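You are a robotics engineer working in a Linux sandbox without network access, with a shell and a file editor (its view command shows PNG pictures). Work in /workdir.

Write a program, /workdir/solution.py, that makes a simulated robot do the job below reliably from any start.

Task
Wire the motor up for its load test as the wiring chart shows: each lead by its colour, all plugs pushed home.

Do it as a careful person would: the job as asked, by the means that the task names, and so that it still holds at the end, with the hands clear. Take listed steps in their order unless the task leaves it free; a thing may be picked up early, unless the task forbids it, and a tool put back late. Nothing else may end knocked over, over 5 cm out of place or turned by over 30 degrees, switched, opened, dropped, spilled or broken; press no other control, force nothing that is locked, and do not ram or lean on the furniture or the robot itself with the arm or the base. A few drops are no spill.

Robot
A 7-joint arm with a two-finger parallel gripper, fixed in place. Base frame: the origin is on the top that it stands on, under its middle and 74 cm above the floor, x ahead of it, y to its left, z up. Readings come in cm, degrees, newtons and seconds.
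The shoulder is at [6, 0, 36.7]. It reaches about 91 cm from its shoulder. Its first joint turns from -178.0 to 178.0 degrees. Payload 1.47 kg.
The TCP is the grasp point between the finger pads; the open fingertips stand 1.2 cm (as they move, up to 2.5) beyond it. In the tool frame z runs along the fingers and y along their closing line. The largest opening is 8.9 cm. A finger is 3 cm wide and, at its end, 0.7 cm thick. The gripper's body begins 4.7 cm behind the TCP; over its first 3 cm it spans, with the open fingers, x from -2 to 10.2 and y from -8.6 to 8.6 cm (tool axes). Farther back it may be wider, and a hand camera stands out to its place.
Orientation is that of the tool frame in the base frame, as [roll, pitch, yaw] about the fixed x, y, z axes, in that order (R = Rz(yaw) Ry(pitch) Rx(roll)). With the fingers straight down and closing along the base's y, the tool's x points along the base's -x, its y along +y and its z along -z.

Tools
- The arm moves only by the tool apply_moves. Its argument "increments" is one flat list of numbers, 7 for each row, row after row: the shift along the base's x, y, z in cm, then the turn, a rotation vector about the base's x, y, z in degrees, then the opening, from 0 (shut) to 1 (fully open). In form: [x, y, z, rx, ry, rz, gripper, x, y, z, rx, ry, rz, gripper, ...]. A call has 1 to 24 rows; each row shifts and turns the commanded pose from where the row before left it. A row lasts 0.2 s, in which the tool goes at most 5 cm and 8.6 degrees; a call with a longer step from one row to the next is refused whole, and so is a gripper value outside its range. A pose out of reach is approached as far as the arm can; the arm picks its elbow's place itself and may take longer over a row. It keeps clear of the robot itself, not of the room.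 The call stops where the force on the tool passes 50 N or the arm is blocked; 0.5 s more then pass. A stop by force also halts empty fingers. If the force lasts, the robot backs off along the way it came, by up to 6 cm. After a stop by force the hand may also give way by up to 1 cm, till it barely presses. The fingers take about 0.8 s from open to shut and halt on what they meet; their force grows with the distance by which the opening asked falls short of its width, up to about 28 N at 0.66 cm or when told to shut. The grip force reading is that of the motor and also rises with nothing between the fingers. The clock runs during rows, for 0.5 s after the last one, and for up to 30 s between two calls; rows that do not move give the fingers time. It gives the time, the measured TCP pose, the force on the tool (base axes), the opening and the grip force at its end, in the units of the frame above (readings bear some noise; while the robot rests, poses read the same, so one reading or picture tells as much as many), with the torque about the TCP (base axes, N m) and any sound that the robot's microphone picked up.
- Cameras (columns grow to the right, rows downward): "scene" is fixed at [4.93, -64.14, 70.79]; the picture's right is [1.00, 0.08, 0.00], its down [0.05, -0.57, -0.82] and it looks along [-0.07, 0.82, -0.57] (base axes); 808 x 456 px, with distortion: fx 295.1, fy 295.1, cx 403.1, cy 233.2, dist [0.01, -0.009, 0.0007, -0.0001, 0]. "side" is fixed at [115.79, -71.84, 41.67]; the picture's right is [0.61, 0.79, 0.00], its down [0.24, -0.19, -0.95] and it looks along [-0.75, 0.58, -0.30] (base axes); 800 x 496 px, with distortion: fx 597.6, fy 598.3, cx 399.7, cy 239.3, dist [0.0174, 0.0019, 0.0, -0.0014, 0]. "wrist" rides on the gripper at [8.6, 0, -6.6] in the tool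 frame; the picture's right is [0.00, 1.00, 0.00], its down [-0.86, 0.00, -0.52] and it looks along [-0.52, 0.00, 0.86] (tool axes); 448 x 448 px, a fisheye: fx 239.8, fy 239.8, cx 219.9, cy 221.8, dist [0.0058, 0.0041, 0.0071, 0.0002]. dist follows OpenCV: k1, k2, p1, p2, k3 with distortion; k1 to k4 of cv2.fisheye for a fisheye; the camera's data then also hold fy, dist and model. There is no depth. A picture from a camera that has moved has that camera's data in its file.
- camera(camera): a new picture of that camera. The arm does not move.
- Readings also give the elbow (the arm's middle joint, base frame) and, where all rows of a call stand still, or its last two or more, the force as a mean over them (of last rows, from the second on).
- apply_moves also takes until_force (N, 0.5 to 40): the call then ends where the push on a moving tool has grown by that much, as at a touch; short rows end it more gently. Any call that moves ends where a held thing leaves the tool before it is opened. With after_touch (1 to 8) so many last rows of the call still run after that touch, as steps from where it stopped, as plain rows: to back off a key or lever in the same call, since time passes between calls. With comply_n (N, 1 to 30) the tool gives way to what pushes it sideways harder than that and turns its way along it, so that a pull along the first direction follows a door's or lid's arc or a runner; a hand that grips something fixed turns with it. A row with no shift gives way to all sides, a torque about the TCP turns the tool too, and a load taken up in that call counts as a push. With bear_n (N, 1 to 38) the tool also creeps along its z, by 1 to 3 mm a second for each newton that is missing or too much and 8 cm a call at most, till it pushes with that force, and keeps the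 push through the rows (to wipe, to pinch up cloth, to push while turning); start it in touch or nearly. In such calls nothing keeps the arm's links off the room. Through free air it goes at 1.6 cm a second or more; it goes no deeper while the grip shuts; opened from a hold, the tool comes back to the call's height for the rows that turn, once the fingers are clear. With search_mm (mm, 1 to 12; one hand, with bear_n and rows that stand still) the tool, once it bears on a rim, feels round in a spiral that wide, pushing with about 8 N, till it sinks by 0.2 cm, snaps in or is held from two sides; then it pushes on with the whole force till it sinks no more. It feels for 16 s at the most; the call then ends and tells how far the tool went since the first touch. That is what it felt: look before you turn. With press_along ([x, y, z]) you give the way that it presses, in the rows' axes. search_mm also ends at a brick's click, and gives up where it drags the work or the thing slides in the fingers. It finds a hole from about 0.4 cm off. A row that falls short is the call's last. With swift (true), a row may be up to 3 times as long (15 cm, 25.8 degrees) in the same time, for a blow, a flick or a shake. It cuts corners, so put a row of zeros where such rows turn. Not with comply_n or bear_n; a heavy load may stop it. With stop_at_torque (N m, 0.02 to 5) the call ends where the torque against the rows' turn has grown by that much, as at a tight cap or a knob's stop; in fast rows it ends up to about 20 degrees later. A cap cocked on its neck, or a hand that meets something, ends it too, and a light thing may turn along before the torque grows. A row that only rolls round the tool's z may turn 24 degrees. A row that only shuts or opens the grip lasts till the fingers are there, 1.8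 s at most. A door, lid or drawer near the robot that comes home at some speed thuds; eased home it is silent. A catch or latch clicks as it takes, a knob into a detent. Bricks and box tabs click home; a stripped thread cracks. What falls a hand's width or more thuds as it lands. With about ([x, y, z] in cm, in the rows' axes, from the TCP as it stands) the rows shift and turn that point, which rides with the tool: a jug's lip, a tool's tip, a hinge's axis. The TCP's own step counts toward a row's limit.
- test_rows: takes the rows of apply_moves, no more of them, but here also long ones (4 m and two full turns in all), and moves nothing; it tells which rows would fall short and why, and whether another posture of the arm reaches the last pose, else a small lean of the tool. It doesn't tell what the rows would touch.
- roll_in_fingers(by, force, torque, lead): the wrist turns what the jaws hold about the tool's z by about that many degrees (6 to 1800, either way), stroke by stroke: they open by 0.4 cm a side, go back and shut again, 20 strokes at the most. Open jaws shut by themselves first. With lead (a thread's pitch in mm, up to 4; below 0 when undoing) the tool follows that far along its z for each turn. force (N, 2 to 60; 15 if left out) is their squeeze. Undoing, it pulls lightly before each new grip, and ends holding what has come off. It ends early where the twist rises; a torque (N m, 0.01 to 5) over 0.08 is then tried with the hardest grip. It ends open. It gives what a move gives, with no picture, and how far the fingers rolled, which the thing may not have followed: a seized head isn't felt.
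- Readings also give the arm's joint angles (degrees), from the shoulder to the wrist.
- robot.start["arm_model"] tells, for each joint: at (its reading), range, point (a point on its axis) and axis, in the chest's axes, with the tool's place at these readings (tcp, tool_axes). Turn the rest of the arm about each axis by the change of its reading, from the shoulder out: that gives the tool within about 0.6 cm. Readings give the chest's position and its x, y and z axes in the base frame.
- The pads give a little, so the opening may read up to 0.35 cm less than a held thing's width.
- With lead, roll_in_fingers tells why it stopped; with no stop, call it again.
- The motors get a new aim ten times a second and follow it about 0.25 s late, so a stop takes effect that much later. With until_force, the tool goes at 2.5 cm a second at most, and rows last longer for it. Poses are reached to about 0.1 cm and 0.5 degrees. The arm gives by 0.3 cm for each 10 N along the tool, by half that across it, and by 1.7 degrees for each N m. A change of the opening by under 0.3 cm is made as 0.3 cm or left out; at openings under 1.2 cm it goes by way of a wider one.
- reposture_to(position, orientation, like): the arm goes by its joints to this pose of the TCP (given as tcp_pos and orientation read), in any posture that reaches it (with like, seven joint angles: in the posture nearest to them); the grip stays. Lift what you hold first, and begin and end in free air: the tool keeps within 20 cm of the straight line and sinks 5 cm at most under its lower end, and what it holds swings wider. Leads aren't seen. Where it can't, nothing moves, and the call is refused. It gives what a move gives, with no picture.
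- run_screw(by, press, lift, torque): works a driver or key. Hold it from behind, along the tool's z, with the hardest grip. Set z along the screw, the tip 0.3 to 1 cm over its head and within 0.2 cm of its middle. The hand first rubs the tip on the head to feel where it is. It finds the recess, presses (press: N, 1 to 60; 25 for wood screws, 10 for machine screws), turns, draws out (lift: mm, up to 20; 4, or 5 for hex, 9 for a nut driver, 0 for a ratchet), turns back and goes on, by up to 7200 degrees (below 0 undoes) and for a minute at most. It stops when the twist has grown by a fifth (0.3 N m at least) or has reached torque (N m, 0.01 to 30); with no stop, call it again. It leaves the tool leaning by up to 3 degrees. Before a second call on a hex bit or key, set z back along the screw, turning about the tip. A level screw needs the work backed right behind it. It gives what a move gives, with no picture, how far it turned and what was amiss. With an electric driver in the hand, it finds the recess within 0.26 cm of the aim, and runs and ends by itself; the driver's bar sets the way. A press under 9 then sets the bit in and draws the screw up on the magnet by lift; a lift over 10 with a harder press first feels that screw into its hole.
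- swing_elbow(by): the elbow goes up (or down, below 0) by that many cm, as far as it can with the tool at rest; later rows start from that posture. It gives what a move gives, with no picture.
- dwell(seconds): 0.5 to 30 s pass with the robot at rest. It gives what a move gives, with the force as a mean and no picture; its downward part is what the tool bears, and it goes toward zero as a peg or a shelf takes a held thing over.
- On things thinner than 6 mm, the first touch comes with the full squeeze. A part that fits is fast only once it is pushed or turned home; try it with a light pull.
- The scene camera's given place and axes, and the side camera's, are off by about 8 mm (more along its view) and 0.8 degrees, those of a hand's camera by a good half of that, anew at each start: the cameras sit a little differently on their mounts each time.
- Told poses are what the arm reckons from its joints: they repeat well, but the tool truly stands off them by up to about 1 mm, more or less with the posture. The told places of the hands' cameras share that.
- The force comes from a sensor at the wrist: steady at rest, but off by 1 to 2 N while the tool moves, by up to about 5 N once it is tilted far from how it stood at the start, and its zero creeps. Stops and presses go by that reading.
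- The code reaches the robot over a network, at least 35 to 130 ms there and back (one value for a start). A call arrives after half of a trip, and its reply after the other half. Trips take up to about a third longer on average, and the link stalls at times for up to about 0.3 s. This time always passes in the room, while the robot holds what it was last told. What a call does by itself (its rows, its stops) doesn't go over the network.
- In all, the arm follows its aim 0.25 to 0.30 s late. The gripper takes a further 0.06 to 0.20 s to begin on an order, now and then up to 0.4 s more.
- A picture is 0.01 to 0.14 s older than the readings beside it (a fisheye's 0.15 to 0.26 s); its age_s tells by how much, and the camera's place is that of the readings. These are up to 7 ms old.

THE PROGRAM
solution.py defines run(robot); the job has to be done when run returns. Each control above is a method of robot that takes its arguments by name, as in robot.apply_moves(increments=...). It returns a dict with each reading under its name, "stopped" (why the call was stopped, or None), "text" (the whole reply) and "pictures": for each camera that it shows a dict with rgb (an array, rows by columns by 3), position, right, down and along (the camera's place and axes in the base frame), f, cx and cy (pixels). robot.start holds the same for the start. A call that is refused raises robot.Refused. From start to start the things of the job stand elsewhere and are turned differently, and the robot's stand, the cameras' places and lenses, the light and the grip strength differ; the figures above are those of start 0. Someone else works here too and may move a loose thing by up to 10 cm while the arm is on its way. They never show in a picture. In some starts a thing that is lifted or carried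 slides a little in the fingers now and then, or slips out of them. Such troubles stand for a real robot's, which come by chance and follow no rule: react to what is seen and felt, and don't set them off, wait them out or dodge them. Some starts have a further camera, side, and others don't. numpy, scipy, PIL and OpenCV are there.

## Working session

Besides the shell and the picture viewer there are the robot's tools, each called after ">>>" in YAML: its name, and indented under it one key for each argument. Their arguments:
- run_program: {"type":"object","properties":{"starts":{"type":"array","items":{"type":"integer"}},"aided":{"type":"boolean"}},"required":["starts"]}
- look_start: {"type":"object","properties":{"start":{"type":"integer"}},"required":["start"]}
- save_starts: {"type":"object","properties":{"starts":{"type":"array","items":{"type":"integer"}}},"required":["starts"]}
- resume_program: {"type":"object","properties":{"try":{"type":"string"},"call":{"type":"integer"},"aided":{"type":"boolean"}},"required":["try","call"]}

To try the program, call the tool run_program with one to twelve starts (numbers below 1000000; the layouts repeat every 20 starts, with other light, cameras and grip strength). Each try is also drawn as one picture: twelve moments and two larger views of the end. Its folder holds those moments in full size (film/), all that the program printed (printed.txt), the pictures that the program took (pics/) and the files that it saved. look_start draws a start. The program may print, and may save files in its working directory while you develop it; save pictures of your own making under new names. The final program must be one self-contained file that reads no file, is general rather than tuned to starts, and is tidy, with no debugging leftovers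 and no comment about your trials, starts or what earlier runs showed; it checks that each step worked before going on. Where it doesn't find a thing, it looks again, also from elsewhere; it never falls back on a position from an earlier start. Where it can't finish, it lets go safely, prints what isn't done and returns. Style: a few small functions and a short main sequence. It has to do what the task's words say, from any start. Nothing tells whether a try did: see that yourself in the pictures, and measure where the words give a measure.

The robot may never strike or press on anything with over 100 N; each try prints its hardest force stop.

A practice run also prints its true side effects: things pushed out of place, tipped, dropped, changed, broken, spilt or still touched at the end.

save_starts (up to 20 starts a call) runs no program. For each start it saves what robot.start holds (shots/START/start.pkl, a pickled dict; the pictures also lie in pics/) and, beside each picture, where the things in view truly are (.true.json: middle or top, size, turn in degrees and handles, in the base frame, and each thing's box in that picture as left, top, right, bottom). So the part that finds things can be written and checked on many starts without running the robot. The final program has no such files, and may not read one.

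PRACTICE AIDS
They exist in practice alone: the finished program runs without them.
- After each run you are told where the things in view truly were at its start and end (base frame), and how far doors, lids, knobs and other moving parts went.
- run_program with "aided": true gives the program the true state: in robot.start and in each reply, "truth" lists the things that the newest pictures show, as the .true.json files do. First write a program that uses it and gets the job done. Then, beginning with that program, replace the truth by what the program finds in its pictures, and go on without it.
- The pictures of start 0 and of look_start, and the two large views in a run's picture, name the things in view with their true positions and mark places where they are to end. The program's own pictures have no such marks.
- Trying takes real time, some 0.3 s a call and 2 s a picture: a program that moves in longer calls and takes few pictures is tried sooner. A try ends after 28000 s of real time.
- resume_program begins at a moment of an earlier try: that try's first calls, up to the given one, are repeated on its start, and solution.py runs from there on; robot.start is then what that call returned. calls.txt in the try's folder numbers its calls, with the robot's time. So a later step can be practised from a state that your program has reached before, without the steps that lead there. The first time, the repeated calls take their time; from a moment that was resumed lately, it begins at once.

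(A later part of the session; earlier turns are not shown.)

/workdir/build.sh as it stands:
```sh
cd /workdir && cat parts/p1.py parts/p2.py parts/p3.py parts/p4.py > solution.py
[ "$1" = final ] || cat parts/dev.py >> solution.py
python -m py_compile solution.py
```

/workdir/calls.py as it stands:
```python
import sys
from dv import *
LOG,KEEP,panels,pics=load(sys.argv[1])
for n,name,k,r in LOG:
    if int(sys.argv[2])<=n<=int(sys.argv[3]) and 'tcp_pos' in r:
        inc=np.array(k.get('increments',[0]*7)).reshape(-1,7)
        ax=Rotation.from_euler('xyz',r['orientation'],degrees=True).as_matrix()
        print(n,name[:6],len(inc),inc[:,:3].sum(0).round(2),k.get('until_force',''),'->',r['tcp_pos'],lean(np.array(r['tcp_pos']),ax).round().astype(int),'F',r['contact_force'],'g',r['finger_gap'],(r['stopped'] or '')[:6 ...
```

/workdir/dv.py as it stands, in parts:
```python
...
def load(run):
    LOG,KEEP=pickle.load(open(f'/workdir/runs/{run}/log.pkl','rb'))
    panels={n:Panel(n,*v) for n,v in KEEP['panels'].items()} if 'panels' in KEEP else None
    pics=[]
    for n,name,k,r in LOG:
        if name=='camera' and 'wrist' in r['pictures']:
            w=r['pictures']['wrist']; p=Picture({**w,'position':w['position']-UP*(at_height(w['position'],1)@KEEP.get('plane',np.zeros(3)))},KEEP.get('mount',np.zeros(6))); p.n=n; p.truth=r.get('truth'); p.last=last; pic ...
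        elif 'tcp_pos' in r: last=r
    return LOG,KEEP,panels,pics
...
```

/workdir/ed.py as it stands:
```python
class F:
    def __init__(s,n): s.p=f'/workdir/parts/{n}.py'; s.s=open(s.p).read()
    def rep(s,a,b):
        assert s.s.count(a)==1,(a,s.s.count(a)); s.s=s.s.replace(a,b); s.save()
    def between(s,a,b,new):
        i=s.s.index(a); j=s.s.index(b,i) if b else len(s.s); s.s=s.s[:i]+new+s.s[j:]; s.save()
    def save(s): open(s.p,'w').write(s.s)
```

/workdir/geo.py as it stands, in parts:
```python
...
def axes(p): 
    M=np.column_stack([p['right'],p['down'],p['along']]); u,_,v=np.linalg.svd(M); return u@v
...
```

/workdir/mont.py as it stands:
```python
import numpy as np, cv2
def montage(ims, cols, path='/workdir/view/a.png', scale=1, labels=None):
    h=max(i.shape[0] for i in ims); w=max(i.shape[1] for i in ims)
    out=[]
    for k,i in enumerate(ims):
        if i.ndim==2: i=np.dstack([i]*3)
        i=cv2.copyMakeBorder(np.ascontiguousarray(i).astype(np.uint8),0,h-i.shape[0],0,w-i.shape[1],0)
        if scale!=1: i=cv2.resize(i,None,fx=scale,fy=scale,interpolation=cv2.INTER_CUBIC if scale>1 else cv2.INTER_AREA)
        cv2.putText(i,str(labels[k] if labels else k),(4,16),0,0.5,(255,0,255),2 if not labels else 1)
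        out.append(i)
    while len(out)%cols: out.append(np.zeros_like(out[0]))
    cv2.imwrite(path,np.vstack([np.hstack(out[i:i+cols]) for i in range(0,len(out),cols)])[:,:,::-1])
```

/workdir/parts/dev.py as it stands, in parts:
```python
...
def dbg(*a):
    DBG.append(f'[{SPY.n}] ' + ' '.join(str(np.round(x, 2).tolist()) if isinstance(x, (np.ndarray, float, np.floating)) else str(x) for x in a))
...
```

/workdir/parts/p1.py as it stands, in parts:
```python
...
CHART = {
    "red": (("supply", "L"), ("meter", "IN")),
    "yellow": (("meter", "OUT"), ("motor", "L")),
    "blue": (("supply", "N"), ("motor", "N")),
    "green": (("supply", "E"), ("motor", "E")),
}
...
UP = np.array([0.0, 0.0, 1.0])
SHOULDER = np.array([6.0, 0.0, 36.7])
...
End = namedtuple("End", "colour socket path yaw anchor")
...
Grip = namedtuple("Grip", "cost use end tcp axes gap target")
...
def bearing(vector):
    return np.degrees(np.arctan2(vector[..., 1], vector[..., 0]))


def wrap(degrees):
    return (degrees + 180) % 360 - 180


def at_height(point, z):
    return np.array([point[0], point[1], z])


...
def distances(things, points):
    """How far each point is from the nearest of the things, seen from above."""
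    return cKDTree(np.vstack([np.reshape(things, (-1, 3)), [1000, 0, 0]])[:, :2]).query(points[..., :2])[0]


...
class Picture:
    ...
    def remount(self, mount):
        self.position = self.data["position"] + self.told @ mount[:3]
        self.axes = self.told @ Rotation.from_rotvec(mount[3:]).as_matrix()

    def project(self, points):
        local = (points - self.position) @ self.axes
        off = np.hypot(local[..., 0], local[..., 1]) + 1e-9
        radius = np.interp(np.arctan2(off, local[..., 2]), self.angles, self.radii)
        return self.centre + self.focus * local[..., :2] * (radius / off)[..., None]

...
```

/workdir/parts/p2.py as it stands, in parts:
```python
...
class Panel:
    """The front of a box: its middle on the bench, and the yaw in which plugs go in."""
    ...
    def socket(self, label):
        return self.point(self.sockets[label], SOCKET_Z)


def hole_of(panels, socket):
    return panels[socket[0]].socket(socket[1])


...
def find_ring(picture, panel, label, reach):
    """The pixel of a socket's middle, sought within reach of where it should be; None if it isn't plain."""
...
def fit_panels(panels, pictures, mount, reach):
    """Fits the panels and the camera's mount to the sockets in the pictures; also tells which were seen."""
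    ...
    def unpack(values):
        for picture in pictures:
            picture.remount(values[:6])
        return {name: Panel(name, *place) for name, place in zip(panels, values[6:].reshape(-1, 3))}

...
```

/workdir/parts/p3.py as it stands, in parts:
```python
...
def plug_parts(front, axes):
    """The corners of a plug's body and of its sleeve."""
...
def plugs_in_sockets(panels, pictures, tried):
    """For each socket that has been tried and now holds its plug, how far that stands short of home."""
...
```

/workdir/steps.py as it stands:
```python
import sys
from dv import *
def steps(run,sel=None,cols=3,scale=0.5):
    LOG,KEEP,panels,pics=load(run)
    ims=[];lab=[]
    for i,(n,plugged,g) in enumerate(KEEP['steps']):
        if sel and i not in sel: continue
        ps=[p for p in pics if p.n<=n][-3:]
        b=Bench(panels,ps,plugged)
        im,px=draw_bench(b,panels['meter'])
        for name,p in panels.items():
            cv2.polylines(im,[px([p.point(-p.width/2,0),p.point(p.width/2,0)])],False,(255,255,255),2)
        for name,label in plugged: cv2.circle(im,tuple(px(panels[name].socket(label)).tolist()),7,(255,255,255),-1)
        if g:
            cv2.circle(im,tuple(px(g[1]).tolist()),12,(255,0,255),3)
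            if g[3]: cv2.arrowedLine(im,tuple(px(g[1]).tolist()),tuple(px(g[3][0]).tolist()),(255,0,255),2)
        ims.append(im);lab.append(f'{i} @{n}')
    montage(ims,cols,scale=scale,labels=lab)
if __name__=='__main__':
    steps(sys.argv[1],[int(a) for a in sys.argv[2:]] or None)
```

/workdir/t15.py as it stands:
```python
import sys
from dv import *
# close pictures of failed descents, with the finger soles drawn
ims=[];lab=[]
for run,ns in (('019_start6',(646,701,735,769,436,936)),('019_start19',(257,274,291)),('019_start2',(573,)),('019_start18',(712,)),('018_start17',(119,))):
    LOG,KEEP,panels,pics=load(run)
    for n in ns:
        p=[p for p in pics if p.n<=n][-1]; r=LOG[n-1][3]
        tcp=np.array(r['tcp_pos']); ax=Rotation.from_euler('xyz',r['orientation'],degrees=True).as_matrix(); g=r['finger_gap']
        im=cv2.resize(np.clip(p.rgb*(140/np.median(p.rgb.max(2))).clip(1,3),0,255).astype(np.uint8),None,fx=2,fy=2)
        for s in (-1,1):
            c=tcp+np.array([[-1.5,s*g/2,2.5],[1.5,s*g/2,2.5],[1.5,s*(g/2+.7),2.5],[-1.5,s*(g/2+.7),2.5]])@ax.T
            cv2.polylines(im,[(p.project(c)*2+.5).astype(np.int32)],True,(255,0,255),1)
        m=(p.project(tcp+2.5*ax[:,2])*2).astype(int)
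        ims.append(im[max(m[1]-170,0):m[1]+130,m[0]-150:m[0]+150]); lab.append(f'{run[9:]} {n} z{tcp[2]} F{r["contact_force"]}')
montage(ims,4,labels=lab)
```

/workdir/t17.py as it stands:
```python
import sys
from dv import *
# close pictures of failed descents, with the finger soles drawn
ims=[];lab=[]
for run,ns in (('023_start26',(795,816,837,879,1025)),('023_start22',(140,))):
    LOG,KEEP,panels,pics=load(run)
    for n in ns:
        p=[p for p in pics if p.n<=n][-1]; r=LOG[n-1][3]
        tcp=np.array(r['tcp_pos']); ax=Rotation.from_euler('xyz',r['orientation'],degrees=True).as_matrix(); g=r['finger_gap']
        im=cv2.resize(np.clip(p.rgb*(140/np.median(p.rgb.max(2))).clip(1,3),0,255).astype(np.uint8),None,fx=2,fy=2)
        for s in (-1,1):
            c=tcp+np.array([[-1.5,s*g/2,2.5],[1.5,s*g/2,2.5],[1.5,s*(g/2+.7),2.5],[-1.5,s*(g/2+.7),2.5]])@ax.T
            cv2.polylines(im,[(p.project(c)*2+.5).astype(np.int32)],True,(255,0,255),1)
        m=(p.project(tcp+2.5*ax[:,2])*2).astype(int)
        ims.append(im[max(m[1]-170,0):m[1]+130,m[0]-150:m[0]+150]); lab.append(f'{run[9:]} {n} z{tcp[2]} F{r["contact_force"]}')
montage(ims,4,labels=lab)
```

```bash
cd /workdir; python calls.py 026_start50 265 279; python - <<'E'
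import pickle
LOG,KEEP=pickle.load(open('/workdir/runs/026_start50/log.pkl','rb'))
for n in (272,273,274): print(LOG[n-1][3]['text'][:700].replace('\n',' | '),'\n')
E
sed -n '/^\[39[0-9]\]/,/^\[76[0-9]\]/p' runs/026_start26/dbg.txt | grep -v "plugs_in_sockets" | cut -c1-150 | head -70; python steps.py 026_start26 8 9 10 11 12 18 19 20 21
```

```text
265 apply_ 3 [0. 0. 0.]  -> [70.09, -16.53, 20.06] [ 90 -10   0] F [0.1, 0.6, 0.5] g 2.32 
266 apply_ 2 [0.   0.   6.91] 10 -> [70.0, -16.54, 26.96] [ 90 -10   0] F [-0.7, 0.5, 0.1] g 2.32 
267 repost 1 [0 0 0]  -> [39.93, -27.42, 26.95] [160  17   0] F [0.0, 0.7, 0.4] g 2.32 
268 apply_ 5 [  0.03  -0.   -18.06] 8 -> [40.0, -27.39, 8.92] [160  17   0] F [-0.2, 0.3, 0.4] g 2.32 
269 dwell 1 [0 0 0]  -> [40.0, -27.37, 8.93] [160  17   0] F [-0.2, 0.5, 0.4] g 2.32 
271 apply_ 2 [ 0.46  0.24 -4.54] 5 -> [40.52, -27.14, 4.41] [172  17   0] F [-0.2, 0.5, 0.6] g 2.32 
272 apply_ 8 [-0.06  0.01 -1.52] 3 -> [40.41, -27.16, 2.98] [172  17   0] F [0.1, 0.4, 0.7] g 2.32 stopped in row 8: the force on the tool changed by as much a
273 apply_ 3 [0. 0. 0.]  -> [40.39, -27.15, 2.98] [172  17   0] F [-0.8, 0.5, 0.4] g 1.31 
274 apply_ 2 [0. 0. 6.] 7 -> [40.81, -27.27, 3.89] [172  16   0] F [0.8, 0.4, 2.6] g 0.29 stopped in row 1: the force on the tool passed its limit at 
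275 apply_ 3 [ 0.    0.   -0.91] 3 -> [40.81, -27.35, 3.58] [172  16   0] F [0.1, 0.3, 0.5] g 0.29 stopped in row 2: the force on the tool changed by as much a
276 apply_ 3 [0. 0. 0.]  -> [40.82, -27.35, 3.58] [172  16   0] F [0.1, 0.4, 0.4] g 1.57 
277 apply_ 6 [ 0.    0.   23.38] 5 -> [40.78, -27.34, 27.04] [172  16   0] F [0.1, 0.2, 0.3] g 1.57 
278 repost 1 [0 0 0]  -> [49.05, -16.52, 27.09] [ 90 -10   0] F [0.1, 0.4, 0.4] g 1.57 
279 apply_ 2 [ 0.   -0.01 -7.14] 8 -> [49.03, -16.55, 19.95] [ 90 -10   0] F [-0.2, 0.3, 0.5] g 1.57 
time_s: 677.7 | tcp_pos: [40.41, -27.16, 2.98] | orientation: [-179.9, 16.8, -7.9] | contact_force: [0.1, 0.4, 0.7] | ft_torque: [-0.1, -0.01, 0.04] | finger_gap: 2.32 | finger_force: 0.4 | joint angles: [-28.2, 37.5, -7.2, 119.0, -4.7, 38.9, -22.5] | elbow: [25.01, -10.88, 56.79] | joints allow a turn about the tool's z of: [240.0, -190.0] | chest position: [-0.0, 0.01, 36.68] | chest axes: [[1.0, 0.0, 0.0], [0.0, 1.0, 0.0], [0.0, 0.0, 1.0]] | stopped in row 8: the force on the tool changed by as much as was asked; the commanded pose now lies on the row's line, as far along as the tool got 

time_s: 679.3 | tcp_pos: [40.39, -27.15, 2.98] | orientation: [-179.9, 16.8, -7.9] | contact_force: [-0.8, 0.5, 0.4] | mean force: [-0.5, 0.41, 0.51] | ft_torque: [-0.1, 0.0, 0.03] | finger_gap: 1.31 | finger_force: 27.7 | joint angles: [-28.2, 37.5, -7.2, 119.0, -4.7, 39.0, -22.5] | elbow: [25.01, -10.88, 56.79] | joints allow a turn about the tool's z of: [240.0, -190.0] | chest position: [-0.0, 0.01, 36.68] | chest axes: [[1.0, 0.0, 0.0], [0.0, 1.0, 0.0], [0.0, 0.0, 1.0]] 

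time_s: 680.3 | tcp_pos: [40.81, -27.27, 3.89] | orientation: [179.6, 16.0, -7.7] | contact_force: [0.8, 0.4, 2.6] | ft_torque: [-0.02, 0.07, 0.03] | finger_gap: 0.29 | finger_force: 27.7 | joint angles: [-27.9, 36.1, -7.3, 119.4, -5.0, 39.0, -22.4] | elbow: [24.7, -10.6, 57.3] | joints allow a turn about the tool's z of: [240.0, -190.0] | chest position: [-0.0, 0.01, 36.68] | chest axes: [[1.0, 0.0, 0.0001], [0.0, 1.0, -0.0001], [-0.0001, 0.0001, 1.0]] | heard: thud | stops so far: 1, the hardest at 50 N | stopped in row 1: the force on the tool passed its limit at 50 N (the readings are from after the stop); the commanded pose is now the measured one 

[390]   fit aim yellow [0.1, 0.35, -0.0, 1.86, 0.0] 0.11
[393]   gap 1.32
[410] GRIP yellow plug_in ('meter', 'OUT') cost 10.38 [65.01, -14.89, 2.93] [186.29, 17.0, 0.0] n 4
[416]   fit aim yellow [0.25, -0.21, -0.0, -3.09, -0.0] 0.29
[416] TROUBLE the yellow lead does not lie as it seemed to
[428] GRIP None unplug ('motor', 'L') cost 0 [63.81, -4.63, 6.48] [90.05, 17.0, 0.0] n 4
[435]   gap 1.35
[451] GRIP yellow plug_in ('motor', 'L') cost 10.54 [63.99, -15.91, 2.93] [-1.05, 17.0, 0.0] n 3
[457]   fit aim yellow [-0.74, -1.08, 0.0, -28.4, 0.0] 0.26
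[457] TROUBLE the yellow lead does not lie as it seemed to
[470] GRIP yellow move ('motor', 'L') cost 12.83 [65.0, -15.92, 2.9] [-1.26, -0.0, 0.0] n 3
[476]   fit aim yellow [-0.92, -0.8, 0.0, -22.88, -0.0] 0.37
[476] TROUBLE the yellow lead does not lie as it seemed to
[489] GRIP yellow plug_in ('motor', 'L') cost 15.55 [64.0, -15.93, 2.93] [-1.79, 17.0, 0.0] n 3
[495]   fit aim yellow [-0.84, -1.06, 0.0, -28.33, 0.0] 0.25
[495] TROUBLE the yellow lead does not lie as it seemed to
[507] GRIP yellow move ('motor', 'L') cost 17.82 [65.01, -15.95, 2.9] [-1.14, -0.0, 0.0] n 3
[513]   fit aim yellow [-0.92, -0.77, 0.0, -22.3, -0.0] 0.43
[513] TROUBLE the yellow lead does not lie as it seemed to
[525] GRIP yellow plug_in ('motor', 'L') cost 20.56 [64.06, -15.92, 2.93] [-0.93, 17.0, 0.0] n 3
[531]   fit aim yellow [-0.84, -1.14, 0.0, -29.42, 0.0] 0.28
[531] TROUBLE the yellow lead does not lie as it seemed to
[544] GRIP yellow move ('motor', 'L') cost 23.06 [64.85, -15.95, 2.96] [-1.03, 20.0, 0.0] n 3
[550]   fit aim yellow [-1.01, -1.05, 0.0, -29.39, 0.0] 0.28
[550] TROUBLE the yellow lead does not lie as it seemed to
[563] GRIP yellow plug_in ('motor', 'L') cost 25.59 [64.09, -15.89, 2.93] [-0.76, 17.0, 0.0] n 3
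[569]   fit aim yellow [-0.76, -1.2, 0.0, -28.67, 0.0] 0.29
[569] TROUBLE the yellow lead does not lie as it seemed to
[581] GRIP yellow move ('motor', 'L') cost 27.84 [65.0, -15.95, 2.9] [-1.4, -0.0, 0.0] n 3
[587]   fit aim yellow [-0.82, -0.88, 0.0, -27.87, -0.0] 0.4
[587] TROUBLE the yellow lead does not lie as it seemed to
[599] GRIP yellow move ('meter', 'OUT') cost 4.71 [60.26, -14.77, 3.01] [302.74, -35.0, 0.0] n 3
[605]   fit aim yellow [0.08, -0.34, 0.0, 7.87, -0.0] 0.09
[608]   gap 1.88
[626] GRIP yellow plug_in ('motor', 'L') cost 21 [64.75, -16.33, 2.93] [166.19, 17.0, 0.0] n 3
[632]   fit aim yellow [0.23, 0.03, 0.0, 0.16, -0.0] 0.2
[635]   gap 1.85
[636] TROUBLE the arm was stopped in row 2: the held thing left the tool; the commanded pose is now the measured one
[649] GRIP yellow rake ('meter', 'OUT') cost 9.22 [67.7, -6.35, 2.33] [180.19, -0.0, -42.0] n 3
[671] GRIP yellow plug_in ('meter', 'OUT') cost 1 [64.47, -17.42, 2.93] [164.05, 17.0, 0.0] n 3
[677]   fit aim yellow [0.36, 0.07, 0.0, 2.03, -0.0] 0.16
[680]   gap 1.82
[686]   fit insert yellow [-0.0, 0.14, -0.43, 0.0, 4.85] 0.01
[701]   poke True F 13.54 d 1.88
[716] GRIP yellow plug_in ('motor', 'L') cost 6 [61.12, -12.47, 2.93] [49.81, 17.0, 0.0] n 4
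[722]   fit aim yellow [0.41, -0.12, -0.0, 4.43, -0.0] 0.13
[725]   gap 1.32
[731]   fit insert yellow [0.0, 0.12, -0.39, -0.0, -16.4] 0.15
[736] TROUBLE the yellow plug did not go in
[749] GRIP yellow move ('motor', 'L') cost 8.07 [64.58, -8.39, 2.9] [61.7, -0.0, 0.0] n 4
[755]   fit aim yellow [0.0, -0.05, -0.0, 1.03, -0.0] 0.02
[758]   gap 1.32
[776] GRIP yellow plug_in ('motor', 'L') cost 7 [53.68, -18.84, 2.93] [-0.49, 17.0, 0.0] n 4
[782]   fit aim yellow [0.12, -0.08, -0.0, -0.14, -0.0] 0.11
[785]   gap 1.32
[791]   fit insert yellow [0.0, 0.17, -0.2, -0.0, -7.07] 0.06
[808]   poke True F 18.19 d 1.45
[823] GRIP blue move ('motor', 'N') cost 3.91 [81.77, -17.78, 3.01] [174.44, -35.0, 0.0] n 5
[829]   fit aim blue [0.41, -0.49, -0.0, 0.87, 0.0] 0.01
[832]   gap 1.32
[849] GRIP blue plug_in ('motor', 'N') cost 0 [78.21, -9.8, 2.93] [30.24, 17.0, 0.0] n 5
[855]   fit aim blue [-0.04, -0.11, -0.0, -0.18, -0.0] 0.04
[858]   gap 1.32
[864]   fit insert blue [0.0, 0.16, -0.25, 0.0, -7.08] 0.06
[872]   poke False F 10.28 d -0.08
[889]   poke True F 15.19 d 1.49
[904] GRIP green plug_in ('supply', 'E') cost 0 [24.09, -19.36, 2.93] [156.99, 17.0, 0.0] n 6
[911]   fit aim green [-0.22, 0.09, -0.0, -5.59, 0.0] 0.01
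[914]   gap 1.32
[920]   fit insert green [0.0, 0.16, -0.3, 0.0, 0.05] 0.02
```

View /workdir/view/a.png

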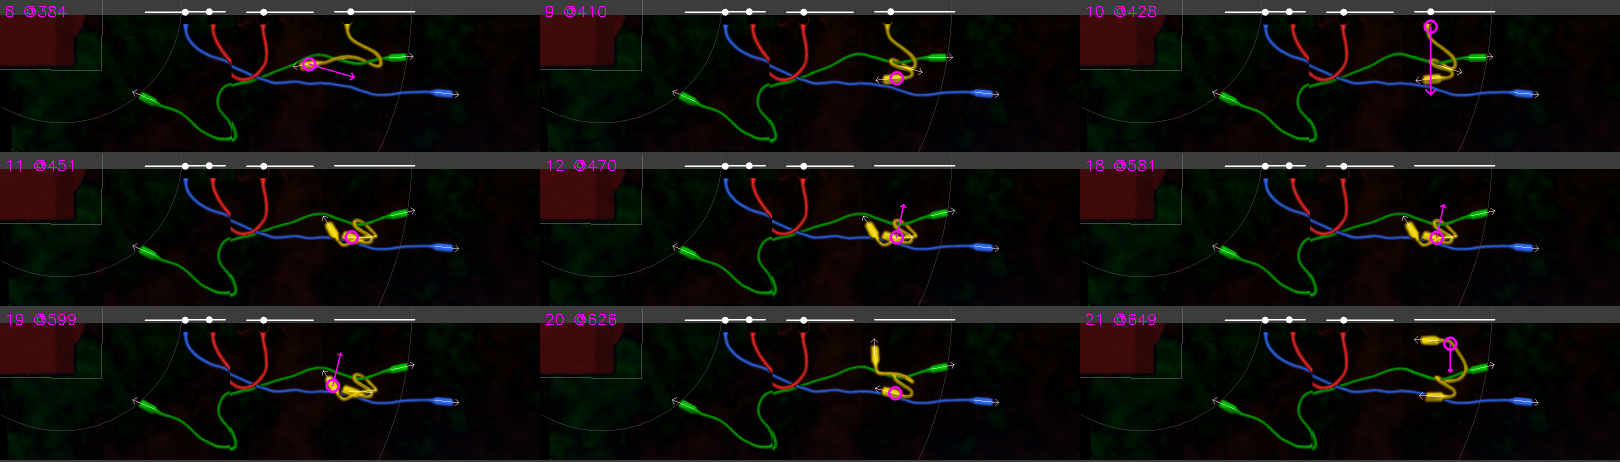

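```bash
cd /workdir; sed -e "s/for run,ns in .*/for run,ns in (('026_start50',(272,)),):/" -e "s/^montage.*//" t15.py > t17.py; cat >> t17.py <<'E'
for n in (260,280,283):
    p=min(pics,key=lambda p:abs(p.n-n)); m=p.project(np.array([39,-27,0.5])).astype(int)
    im=np.clip(p.rgb*(140/np.median(p.rgb.max(2))).clip(1,3),0,255).astype(np.uint8)
    ims.append(cv2.resize(cv2.getRectSubPix(im,(200,200),tuple(map(float,m))),(300,300))); lab.append(str(p.n))
montage(ims,4,labels=lab)
E
python t17.py
```

```text
(no output)
```

View /workdir/view/a.png

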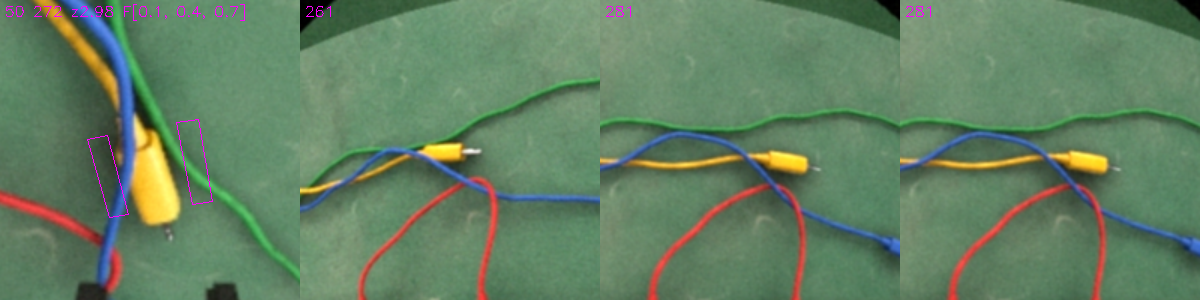

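```bash
cd /workdir; cat > t20.py <<'E'
import glob,sys,collections,re
st=collections.defaultdict(collections.Counter)
for run in sys.argv[1:]:
  for d in glob.glob(f'runs/{run}_start*'):
    cur=None; seen=collections.Counter()
    for l in open(d+'/dbg.txt'):
        if 'GRIP' in l or 'END' in l:
            if cur: st[cur[0]][cur[1]]+=1
            if 'END' in l: break
            w=l.split(); cost=float(l.split('cost')[1].split()[0]); use=w[3]
            frac=abs(cost-round(cost))>1e-6
            crowded={'plug_in':frac,'move':cost>12,'drag':cost>17.5,'rake':cost>17.5,'unplug':False}[use]
            cur=[(use,crowded),'ok']
        elif 'TROUBLE' in l and cur and cur[1]=='ok':
            cur[1]=re.sub(r'red|green|blue|yellow|the |arm was stopped in row \d+: ','',l.split('TROUBLE')[1].strip())[:22].strip()
for k in sorted(st): print(k,sum(st[k].values()),dict(st[k]))
E
python t20.py 019 023 026; for s in 43 50 26; do grep -B2 "did not go in" runs/026_start$s/dbg.txt | cut -c1-110| grep -v TROUBLE; done; grep -h "fit insert" runs/026_start*/dbg.txt runs/023_start*/dbg.txt | python -c "
import sys,numpy as np
R=np.array([eval(l[l.index('[',3):l.rindex(']')+1])+[float(l.split()[-1])] for l in sys.stdin]); print(len(R),np.percentile(R[:,[1,2,4,5]],[1,5,25,50,75,95,99],axis=0).round(2))"
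```

```text
('drag', False) 186 {'ok': 161, 'fingers did not get al': 18, 'lead is caught': 1, 'hand is caught in a le': 1, 'fingers missed lead': 5}
('drag', True) 15 {'fingers did not get al': 4, 'lead is caught': 1, 'fingers missed lead': 6, 'ok': 3, 'lead does not lie as': 1}
('move', False) 113 {'ok': 110, 'arm was force on tool': 1, 'held thing left tool;': 1, 'lead is caught': 1}
('move', True) 9 {'fingers did not get al': 2, 'ok': 3, 'lead does not lie as': 4}
('plug_in', False) 170 {'ok': 157, 'lead is caught': 3, 'plug did not go in': 7, 'held thing left tool;': 3}
('plug_in', True) 122 {'ok': 104, 'fingers did not get al': 6, 'plug did not go in': 3, 'held thing left tool;': 2, 'lead is caught': 1, 'force on tool passed i': 1, 'lead does not lie as': 5}
('rake', False) 84 {'ok': 76, 'fingers did not get al': 5, 'lead is caught': 2, 'arm was blocked (arm n': 1}
('unplug', False) 5 {'ok': 5}
[364]   gap 1.33
[370]   fit insert red [0.0, -0.04, -0.09, -0.0, 1.55] 0.2
--
[833]   gap 1.33
[839]   fit insert green [0.0, -0.04, -0.34, 0.0, -9.33] 0.18
--
[893]   gap 1.33
[899]   fit insert green [0.0, -0.07, -0.2, 0.0, -9.76] 0.23
[424]   gap 1.31
[430]   fit insert yellow [0.0, -0.05, 0.27, -0.0, 12.05] 0.01
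[725]   gap 1.32
[731]   fit insert yellow [0.0, 0.12, -0.39, -0.0, -16.4] 0.15
172 [[-9.000e-02 -3.500e-01 -1.029e+01  1.000e-02]
 [-6.000e-02 -2.800e-01 -4.980e+00  1.000e-02]
 [-1.000e-02 -1.300e-01 -8.500e-01  1.000e-02]
 [ 6.000e-02 -4.000e-02  3.400e-01  2.000e-02]
 [ 1.100e-01  4.000e-02  1.580e+00  2.000e-02]
 [ 1.600e-01  1.500e-01  4.760e+00  7.000e-02]
 [ 1.800e-01  2.700e-01  9.150e+00  1.900e-01]]
```

```bash
cd /workdir; python t20.py 023 026; cat > t21.py <<'E'
from dv import *
ims=[];lab=[]
for run,ns in (('026_start43',(370,839,899,1120)),('026_start50',(430,)),('026_start26',(731,791,864))):
    LOG,KEEP,panels,pics=load(run)
    for n in ns:
        p=[p for p in pics if p.n<=n][-1]
        im=cv2.resize(np.clip(p.rgb*(140/np.median(p.rgb.max(2))).clip(1,2),0,255).astype(np.uint8)[170:320,145:295],None,fx=2,fy=2)
        ims.append(im); lab.append(f'{run[9:]} {p.n}')
montage(ims,4,labels=lab)
E
python t21.py
```

```text
('drag', False) 128 {'ok': 117, 'fingers did not get al': 6, 'fingers missed lead': 5}
('drag', True) 15 {'fingers did not get al': 4, 'lead is caught': 1, 'fingers missed lead': 6, 'ok': 3, 'lead does not lie as': 1}
('move', False) 70 {'ok': 68, 'held thing left tool;': 1, 'lead is caught': 1}
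('move', True) 7 {'fingers did not get al': 1, 'ok': 2, 'lead does not lie as': 4}
('plug_in', False) 170 {'ok': 157, 'lead is caught': 3, 'plug did not go in': 7, 'held thing left tool;': 3}
('plug_in', True) 16 {'fingers did not get al': 3, 'ok': 5, 'held thing left tool;': 1, 'plug did not go in': 1, 'force on tool passed i': 1, 'lead does not lie as': 5}
('rake', False) 63 {'ok': 58, 'fingers did not get al': 4, 'arm was blocked (arm n': 1}
('unplug', False) 2 {'ok': 2}
```

View /workdir/view/a.png

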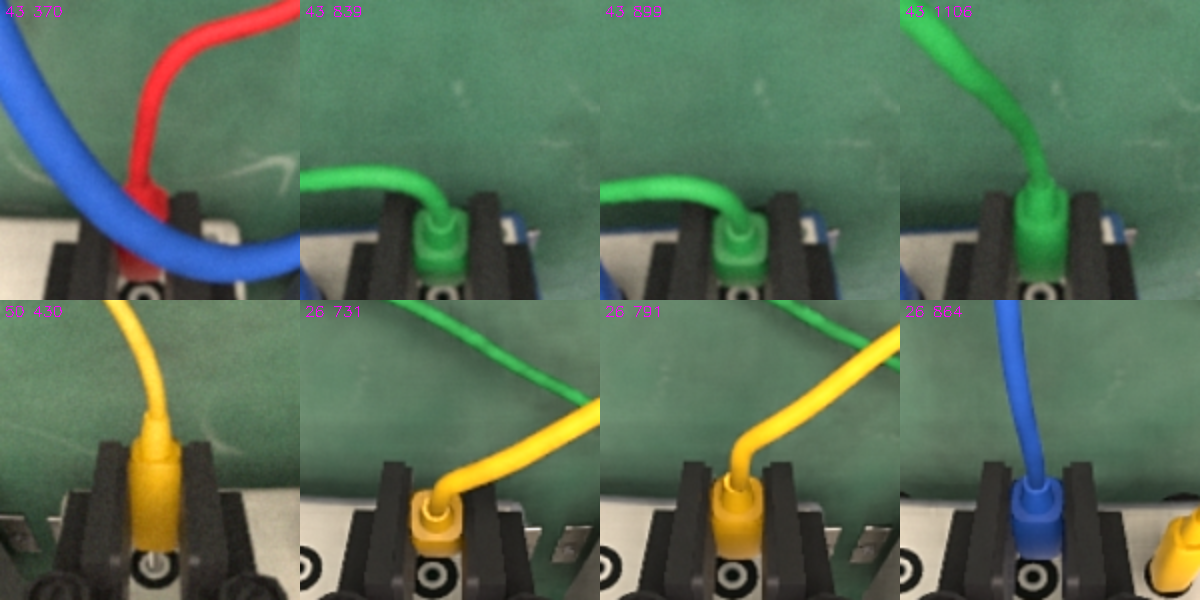

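```bash
cd /workdir; cat > t22.py <<'E'
from dv import *
ims=[];lab=[]
for d in sorted(glob.glob('runs/023_start*')+glob.glob('runs/026_start*')):
    KEEP=pickle.load(open(d+'/log.pkl','rb'))[1]
    big=[(s[0],k,round(v,2)) for s in KEEP['steps'] for k,v in s[1].items() if v>0.3]
    if big:
        print(d,[(n,k[0][:2]+k[1],float(v)) for n,k,v in big][:6])
        LOG,KEEP,panels,pics=load(d[5:])
        for n,k,v in sorted(big,key=lambda b:-b[2])[:2]:
            hole=hole_of(panels,k); p=min([p for p in pics if n-14<p.n<=n],key=lambda p:np.linalg.norm(p.position-hole))
            im=np.clip(p.rgb*(140/np.median(p.rgb.max(2))).clip(1,2),0,255).astype(np.uint8)
            m=p.project(hole-1.6*panels['meter'].axes[:,0])
            im=cv2.resize(cv2.getRectSubPix(im,(75,75),tuple(map(float,m))),(300,300),interpolation=cv2.INTER_CUBIC)
            c=cv2.convexHull(((p.project(plug_parts(hole,panels['meter'].axes)[0])-m)*4+150).astype(np.int32)); cv2.polylines(im,[c],True,(255,0,255),1)
            ims.append(im); lab.append(f'{d[5:]} {n} {v}')
montage(ims[:8],4,labels=lab[:8])
E
python t22.py
```

```text
runs/023_start39 [(179, 'meIN', 0.35), (204, 'meIN', 0.34), (245, 'meIN', 0.32), (285, 'meIN', 0.38), (310, 'meIN', 0.39), (335, 'meIN', 0.45)]
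runs/026_start26 [(297, 'meIN', 0.34), (341, 'meIN', 0.33), (341, 'moL', 0.43), (384, 'moL', 0.41), (410, 'meIN', 0.31), (410, 'moL', 0.43)]
runs/026_start42 [(889, 'suE', 0.34), (915, 'suE', 0.38), (960, 'suE', 0.32)]
runs/026_start50 [(713, 'moE', 0.33)]
```

View /workdir/view/a.png

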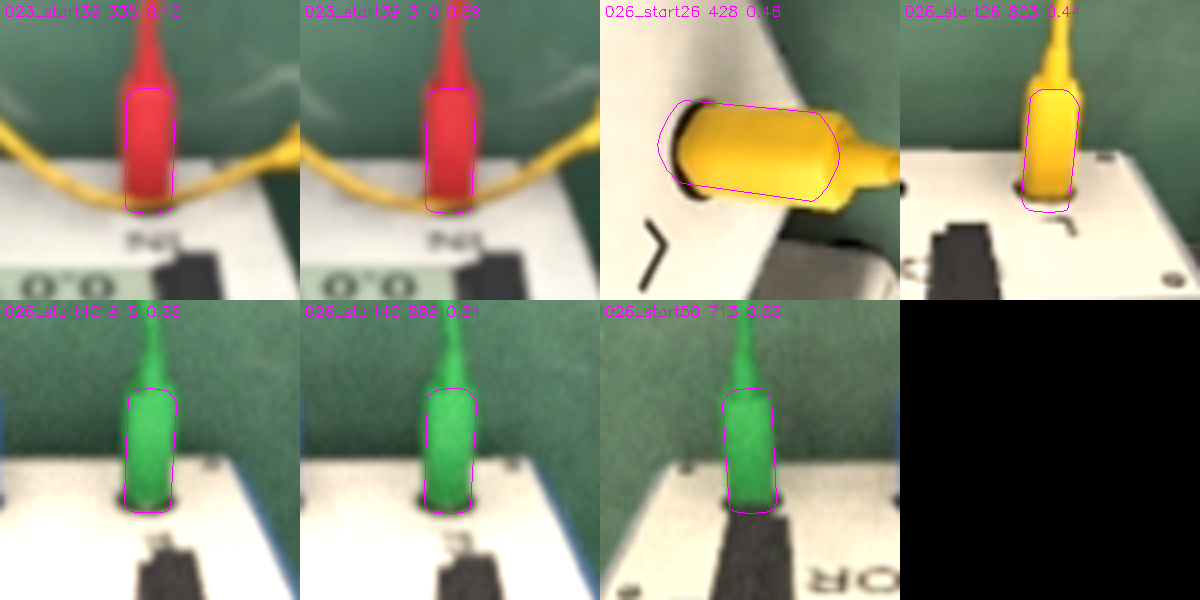

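```bash
cd /workdir; cat > t23.py <<'E'
from dv import *
import sys
for run in sys.argv[1:]:
    LOG,KEEP,panels,pics=load(run)
    n0=KEEP['steps'][0][0]
    close=[p for p in pics if p.n<n0][-12:]
    plane=KEEP['plane']
    print(run,'plane',plane.round(4),'mount',KEEP['mount'][:3].round(2),np.degrees(KEEP['mount'][3:]).round(2),{k:np.round(v,2).tolist() for k,v in KEEP['panels'].items()})
    seen=[(p,name,label,find_ring(p,panel,label,0.8)) for p in close for name,panel in panels.items() for label in panel.sockets if np.linalg.norm(panel.socket(label)-p.position)<36]
    seen=[s for s in seen if s[3] is not None]
    raw={id(p):(p.data['position']+UP*(at_height(p.data['position'],1)@plane),p.told.copy()) for p in close}
    for mode in ('none','z','rigid','shoulder'):
      for freez in (0,1):
        for p in close:
            pos,told=raw[id(p)]
            if mode=='none': q,t=pos,told
            elif mode=='z': q,t=pos-UP*(at_height(pos,1)@plane),told
            else:
                R=Rotation.from_rotvec([-plane[1],plane[0],0]).as_matrix(); c=np.zeros(3) if mode=='rigid' else SHOULDER*UP
                q,t=R@(pos-c)+c-UP*plane[2],R@told
            p.data={**p.data,'position':q}; p.told=t
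        guess=np.r_[KEEP['mount'],np.ravel(list(KEEP['panels'].values())),0,0,0]
        def err(v):
            for p in close: p.remount(v[:6])
            P={n:Panel(n,*x) for n,x in zip(panels,v[6:15].reshape(3,3))}; Z=dict(zip(panels,v[15:]))
            return np.concatenate([*[p.project(P[n].socket(l)+UP*Z[n])-px for p,n,l,px in seen],v[:3],v[3:6]*50,wrap(np.diff(v[8:15:3]))*.5,v[15:]*(0.01 if freez else 1000)])
        v=least_squares(err,guess,loss='soft_l1',f_scale=.5,x_scale='jac').x
        print('  ',mode,freez,len(seen),'rms',np.sqrt((err(v)[:2*len(seen)]**2).mean()).round(3),v[:3].round(2),np.degrees(v[3:6]).round(2),v[6:15].round(2).tolist(),v[15:].round(2))
E
python t23.py 026_start26 026_start56
```

```text
026_start26 plane [-0.0086  0.0026 -0.0419] mount [ 0.29 -0.16  0.14] [-0.25  0.69 -0.79] {'supply': [30.68, -1.75, 90.24], 'meter': [49.64, -1.69, 90.19], 'motor': [68.61, -1.58, 90.05]}
   none 0 53 rms 0.454 [ 0.24  0.15 -0.44] [ 0.02  0.36 -0.42] [30.95, -1.88, 89.76, 49.97, -1.98, 89.78, 68.84, -2.04, 89.99] [ 0. -0. -0.]
   none 1 53 rms 0.393 [ 0.16  0.25 -0.5 ] [ 0.17  0.52 -0.44] [30.98, -1.95, 89.75, 49.97, -1.97, 89.78, 68.87, -1.94, 89.87] [ 0.13  0.06 -0.05]
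   z 0 53 rms 0.744 [ 0.28 -0.28  0.13] [-0.49  0.49 -0.65] [30.8, -1.83, 90.0, 49.76, -1.81, 89.81, 68.72, -1.71, 89.69] [0. 0. 0.]
   z 1 53 rms 0.392 [ 0.31  0.25 -0.56] [ 0.05  0.27 -0.74] [30.91, -1.97, 90.19, 49.89, -1.98, 90.17, 68.81, -1.89, 90.22] [0.62 0.68 0.69]
   rigid 0 53 rms 0.64 [ 0.09 -0.14  0.05] [-0.21  0.77 -0.35] [30.88, -1.87, 89.98, 49.84, -1.83, 89.81, 68.77, -1.75, 89.78] [-0.  0.  0.]
   rigid 1 53 rms 0.382 [ 0.15  0.27 -0.5 ] [ 0.19  0.55 -0.44] [30.95, -1.93, 90.13, 49.93, -1.96, 90.14, 68.83, -1.93, 90.27] [0.46 0.54 0.59]
   shoulder 0 53 rms 0.641 [ 0.09 -0.14  0.05] [-0.21  0.77 -0.35] [31.19, -1.96, 89.98, 50.15, -1.92, 89.81, 69.09, -1.85, 89.78] [-0.  0.  0.]
   shoulder 1 53 rms 0.382 [ 0.15  0.27 -0.5 ] [ 0.19  0.55 -0.44] [31.26, -2.03, 90.13, 50.24, -2.05, 90.14, 69.15, -2.02, 90.27] [0.46 0.54 0.59]
026_start56 plane [-0.0011  0.0001 -0.0696] mount [-0.15 -0.02  0.37] [-0.35  0.01 -0.22] {'supply': [30.89, -11.89, 89.96], 'meter': [49.88, -11.91, 89.93], 'motor': [68.9, -11.89, 89.82]}
   none 0 55 rms 0.177 [-0.18  0.06  0.22] [-0.28 -0.07 -0.15] [30.97, -11.95, 89.84, 49.97, -11.98, 89.85, 68.97, -12.0, 89.87] [ 0.  0. -0.]
   none 1 55 rms 0.109 [-0.21  0.17  0.12] [-0.19 -0.   -0.18] [31.0, -11.99, 89.91, 49.98, -11.98, 89.94, 68.99, -11.97, 89.9] [0.15 0.12 0.08]
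   z 0 55 rms 0.263 [-0.16 -0.05  0.35] [-0.4  -0.06 -0.15] [30.95, -11.93, 89.81, 49.94, -11.97, 89.81, 68.95, -11.97, 89.84] [ 0.  0. -0.]
   z 1 55 rms 0.108 [-0.2   0.17  0.11] [-0.2  -0.03 -0.22] [30.99, -11.99, 89.96, 49.97, -11.99, 90.01, 68.99, -11.96, 89.95] [0.27 0.26 0.23]
   rigid 0 55 rms 0.251 [-0.19 -0.04  0.35] [-0.37 -0.02 -0.11] [30.95, -11.93, 89.81, 49.94, -11.96, 89.8, 68.96, -11.97, 89.84] [0. 0. 0.]
   rigid 1 55 rms 0.107 [-0.21  0.17  0.12] [-0.19  0.   -0.18] [30.99, -11.99, 89.96, 49.98, -11.98, 89.99, 68.99, -11.97, 89.95] [0.25 0.24 0.22]
   shoulder 0 55 rms 0.251 [-0.19 -0.04  0.35] [-0.37 -0.02 -0.11] [30.99, -11.94, 89.81, 49.99, -11.97, 89.8, 69.0, -11.98, 89.84] [0. 0. 0.]
   shoulder 1 55 rms 0.107 [-0.21  0.17  0.12] [-0.19  0.   -0.18] [31.03, -11.99, 89.96, 50.02, -11.99, 89.99, 69.03, -11.97, 89.95] [0.25 0.24 0.22]
```

```bash
cd /workdir; python - <<'E'
from ed import F
f=F('p1')
f.rep('''mount corrects the camera's told place (shift, rotation vector)."""''','''mount corrects its told place by a shift, a rotation vector and a rise."""''')
f.rep('''self.told @ mount[:3]
''','''self.told @ mount[:3] + UP * mount[6]
''')
f.rep('mount[3:]).as_matrix','mount[3:6]).as_matrix')
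f.rep('np.zeros(6), np.zeros(3)','np.zeros(7), np.zeros(3)')
f=F('p2')
f.rep('picture.remount(values[:6])','picture.remount(values[:7])')
f.rep('values[6:].reshape','values[7:].reshape')
f.rep('''[*misses, values[:3], values[3:6] * 50, (values - guess)[6:] * 0.01,
                               wrap(np.diff(values[8::3])) * 0.5])''','''[*misses, values[:7] * [1, 1, 1, 50, 50, 50, 1], (values - guess)[7:] * 0.01,
                               wrap(np.diff(values[9::3])) * 0.5])''')
f.rep('unpack(values), values[:6],','unpack(values), values[:7],')
f=F('p4')
f.rep('else 9 - 5 * min(rooms)','else 13 - 5 * min(rooms)')
f.rep('misfit > 0.15 or','misfit > 0.25 or')
f.rep('''    bend = abs(wrap(yaws - bearing(fronts - end.path[min(30, len(end.path) - 1)]))) + abs(wrap(yaws - end.yaw)) / 2
    costs = (2 * np.maximum(1.2 - room, 0) + 0.003 * bend + 0.02 * distances(end.path[0], fronts)
''','''    behind = end.path[min(30, len(end.path) - 1)]
    bend = abs(wrap(yaws - bearing(fronts - behind))) + abs(wrap(yaws - end.yaw)) / 2
    slack = np.maximum(distances(behind, end.path[0]) - distances(behind, fronts) - 3, 0)
    costs = (2 * np.maximum(1.2 - room, 0) + 0.003 * bend + 0.2 * slack + 0.02 * distances(end.path[0], fronts)
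''')
E
sed -i "s/KEEP.get('mount',np.zeros(6))/np.r_[KEEP.get('mount',np.zeros(6)),0][:7]/" dv.py; sh build.sh; awk 'length>120{print FILENAME": "FNR}' parts/p?.py; cat > t24.py <<'E'
from dv import *
for d in sorted(glob.glob('runs/026_start*')):
    LOG,KEEP,panels,pics=load(d[5:])
    n0=KEEP['steps'][0][0]
    close=[p for p in pics if p.n<n0][-12:-3]
    mount=np.zeros(7)
    for reach in (2.2,0.6): panels,mount,seen=fit_panels(panels,close,mount,reach)
    end=pics[-3:]
    for p in end: p.remount(mount)
    tried=[Grip(0,plug_in,End(c,s,0,0,0),0,0,0,0) for c in CHART for s in CHART[c]]
    print(d[9:],len(seen),mount[[0,1,2,6]].round(2),[np.round(p.middle[:2],2).tolist() for p in panels.values()],np.round(list(plugs_in_sockets(panels,end,tried).values()),2))
E
python t24.py
```

```text
start26 39 [ 0.25  0.22 -0.44 -0.54] [[30.9, -1.96], [49.87, -1.89], [68.81, -1.78]] [ 0.19 -0.09  0.19 -0.04  0.06 -0.15  0.11  0.18]
start42 40 [-0.14 -0.35 -0.11 -0.16] [[30.98, -12.7], [44.42, -26.13], [57.85, -39.57]] [ 0.13  0.1   0.16  0.26  0.04 -0.01  0.11  0.12]
start43 40 [ 0.19 -0.56  0.33 -0.15] [[31.17, -12.74], [44.6, -26.18], [58.03, -39.64]] [ 0.15  0.15  0.18  0.18  0.03 -0.    0.12  0.13]
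start47 38 [ 0.38  0.05  0.39 -0.03] [[30.92, 2.85], [49.92, 2.8], [68.92, 2.75]] [0.09 0.14 0.12 0.16 0.01 0.04 0.09 0.07]
start50 35 [-0.    0.58 -0.12 -0.21] [[31.13, -12.09], [50.14, -12.08], [69.13, -12.08]] [ 0.05  0.06  0.1   0.07 -0.03 -0.06  0.02  0.02]
start54 40 [-0.26 -0.43  0.18 -0.2 ] [[31.11, -12.07], [50.1, -12.09], [69.1, -12.1]] [ 0.02 -0.02  0.04 -0.   -0.06 -0.13 -0.01 -0.  ]
start56 37 [-0.19  0.17  0.12 -0.26] [[31.0, -11.97], [49.98, -11.98], [69.0, -11.97]] [ 0.08  0.01  0.12  0.05 -0.02 -0.07  0.02  0.08]
start59 38 [ 0.03 -0.26  0.12 -0.17] [[31.04, -1.98], [50.03, -1.97], [69.03, -1.99]] [0.08 0.14 0.11 0.19 0.01 0.01 0.07 0.07]
```

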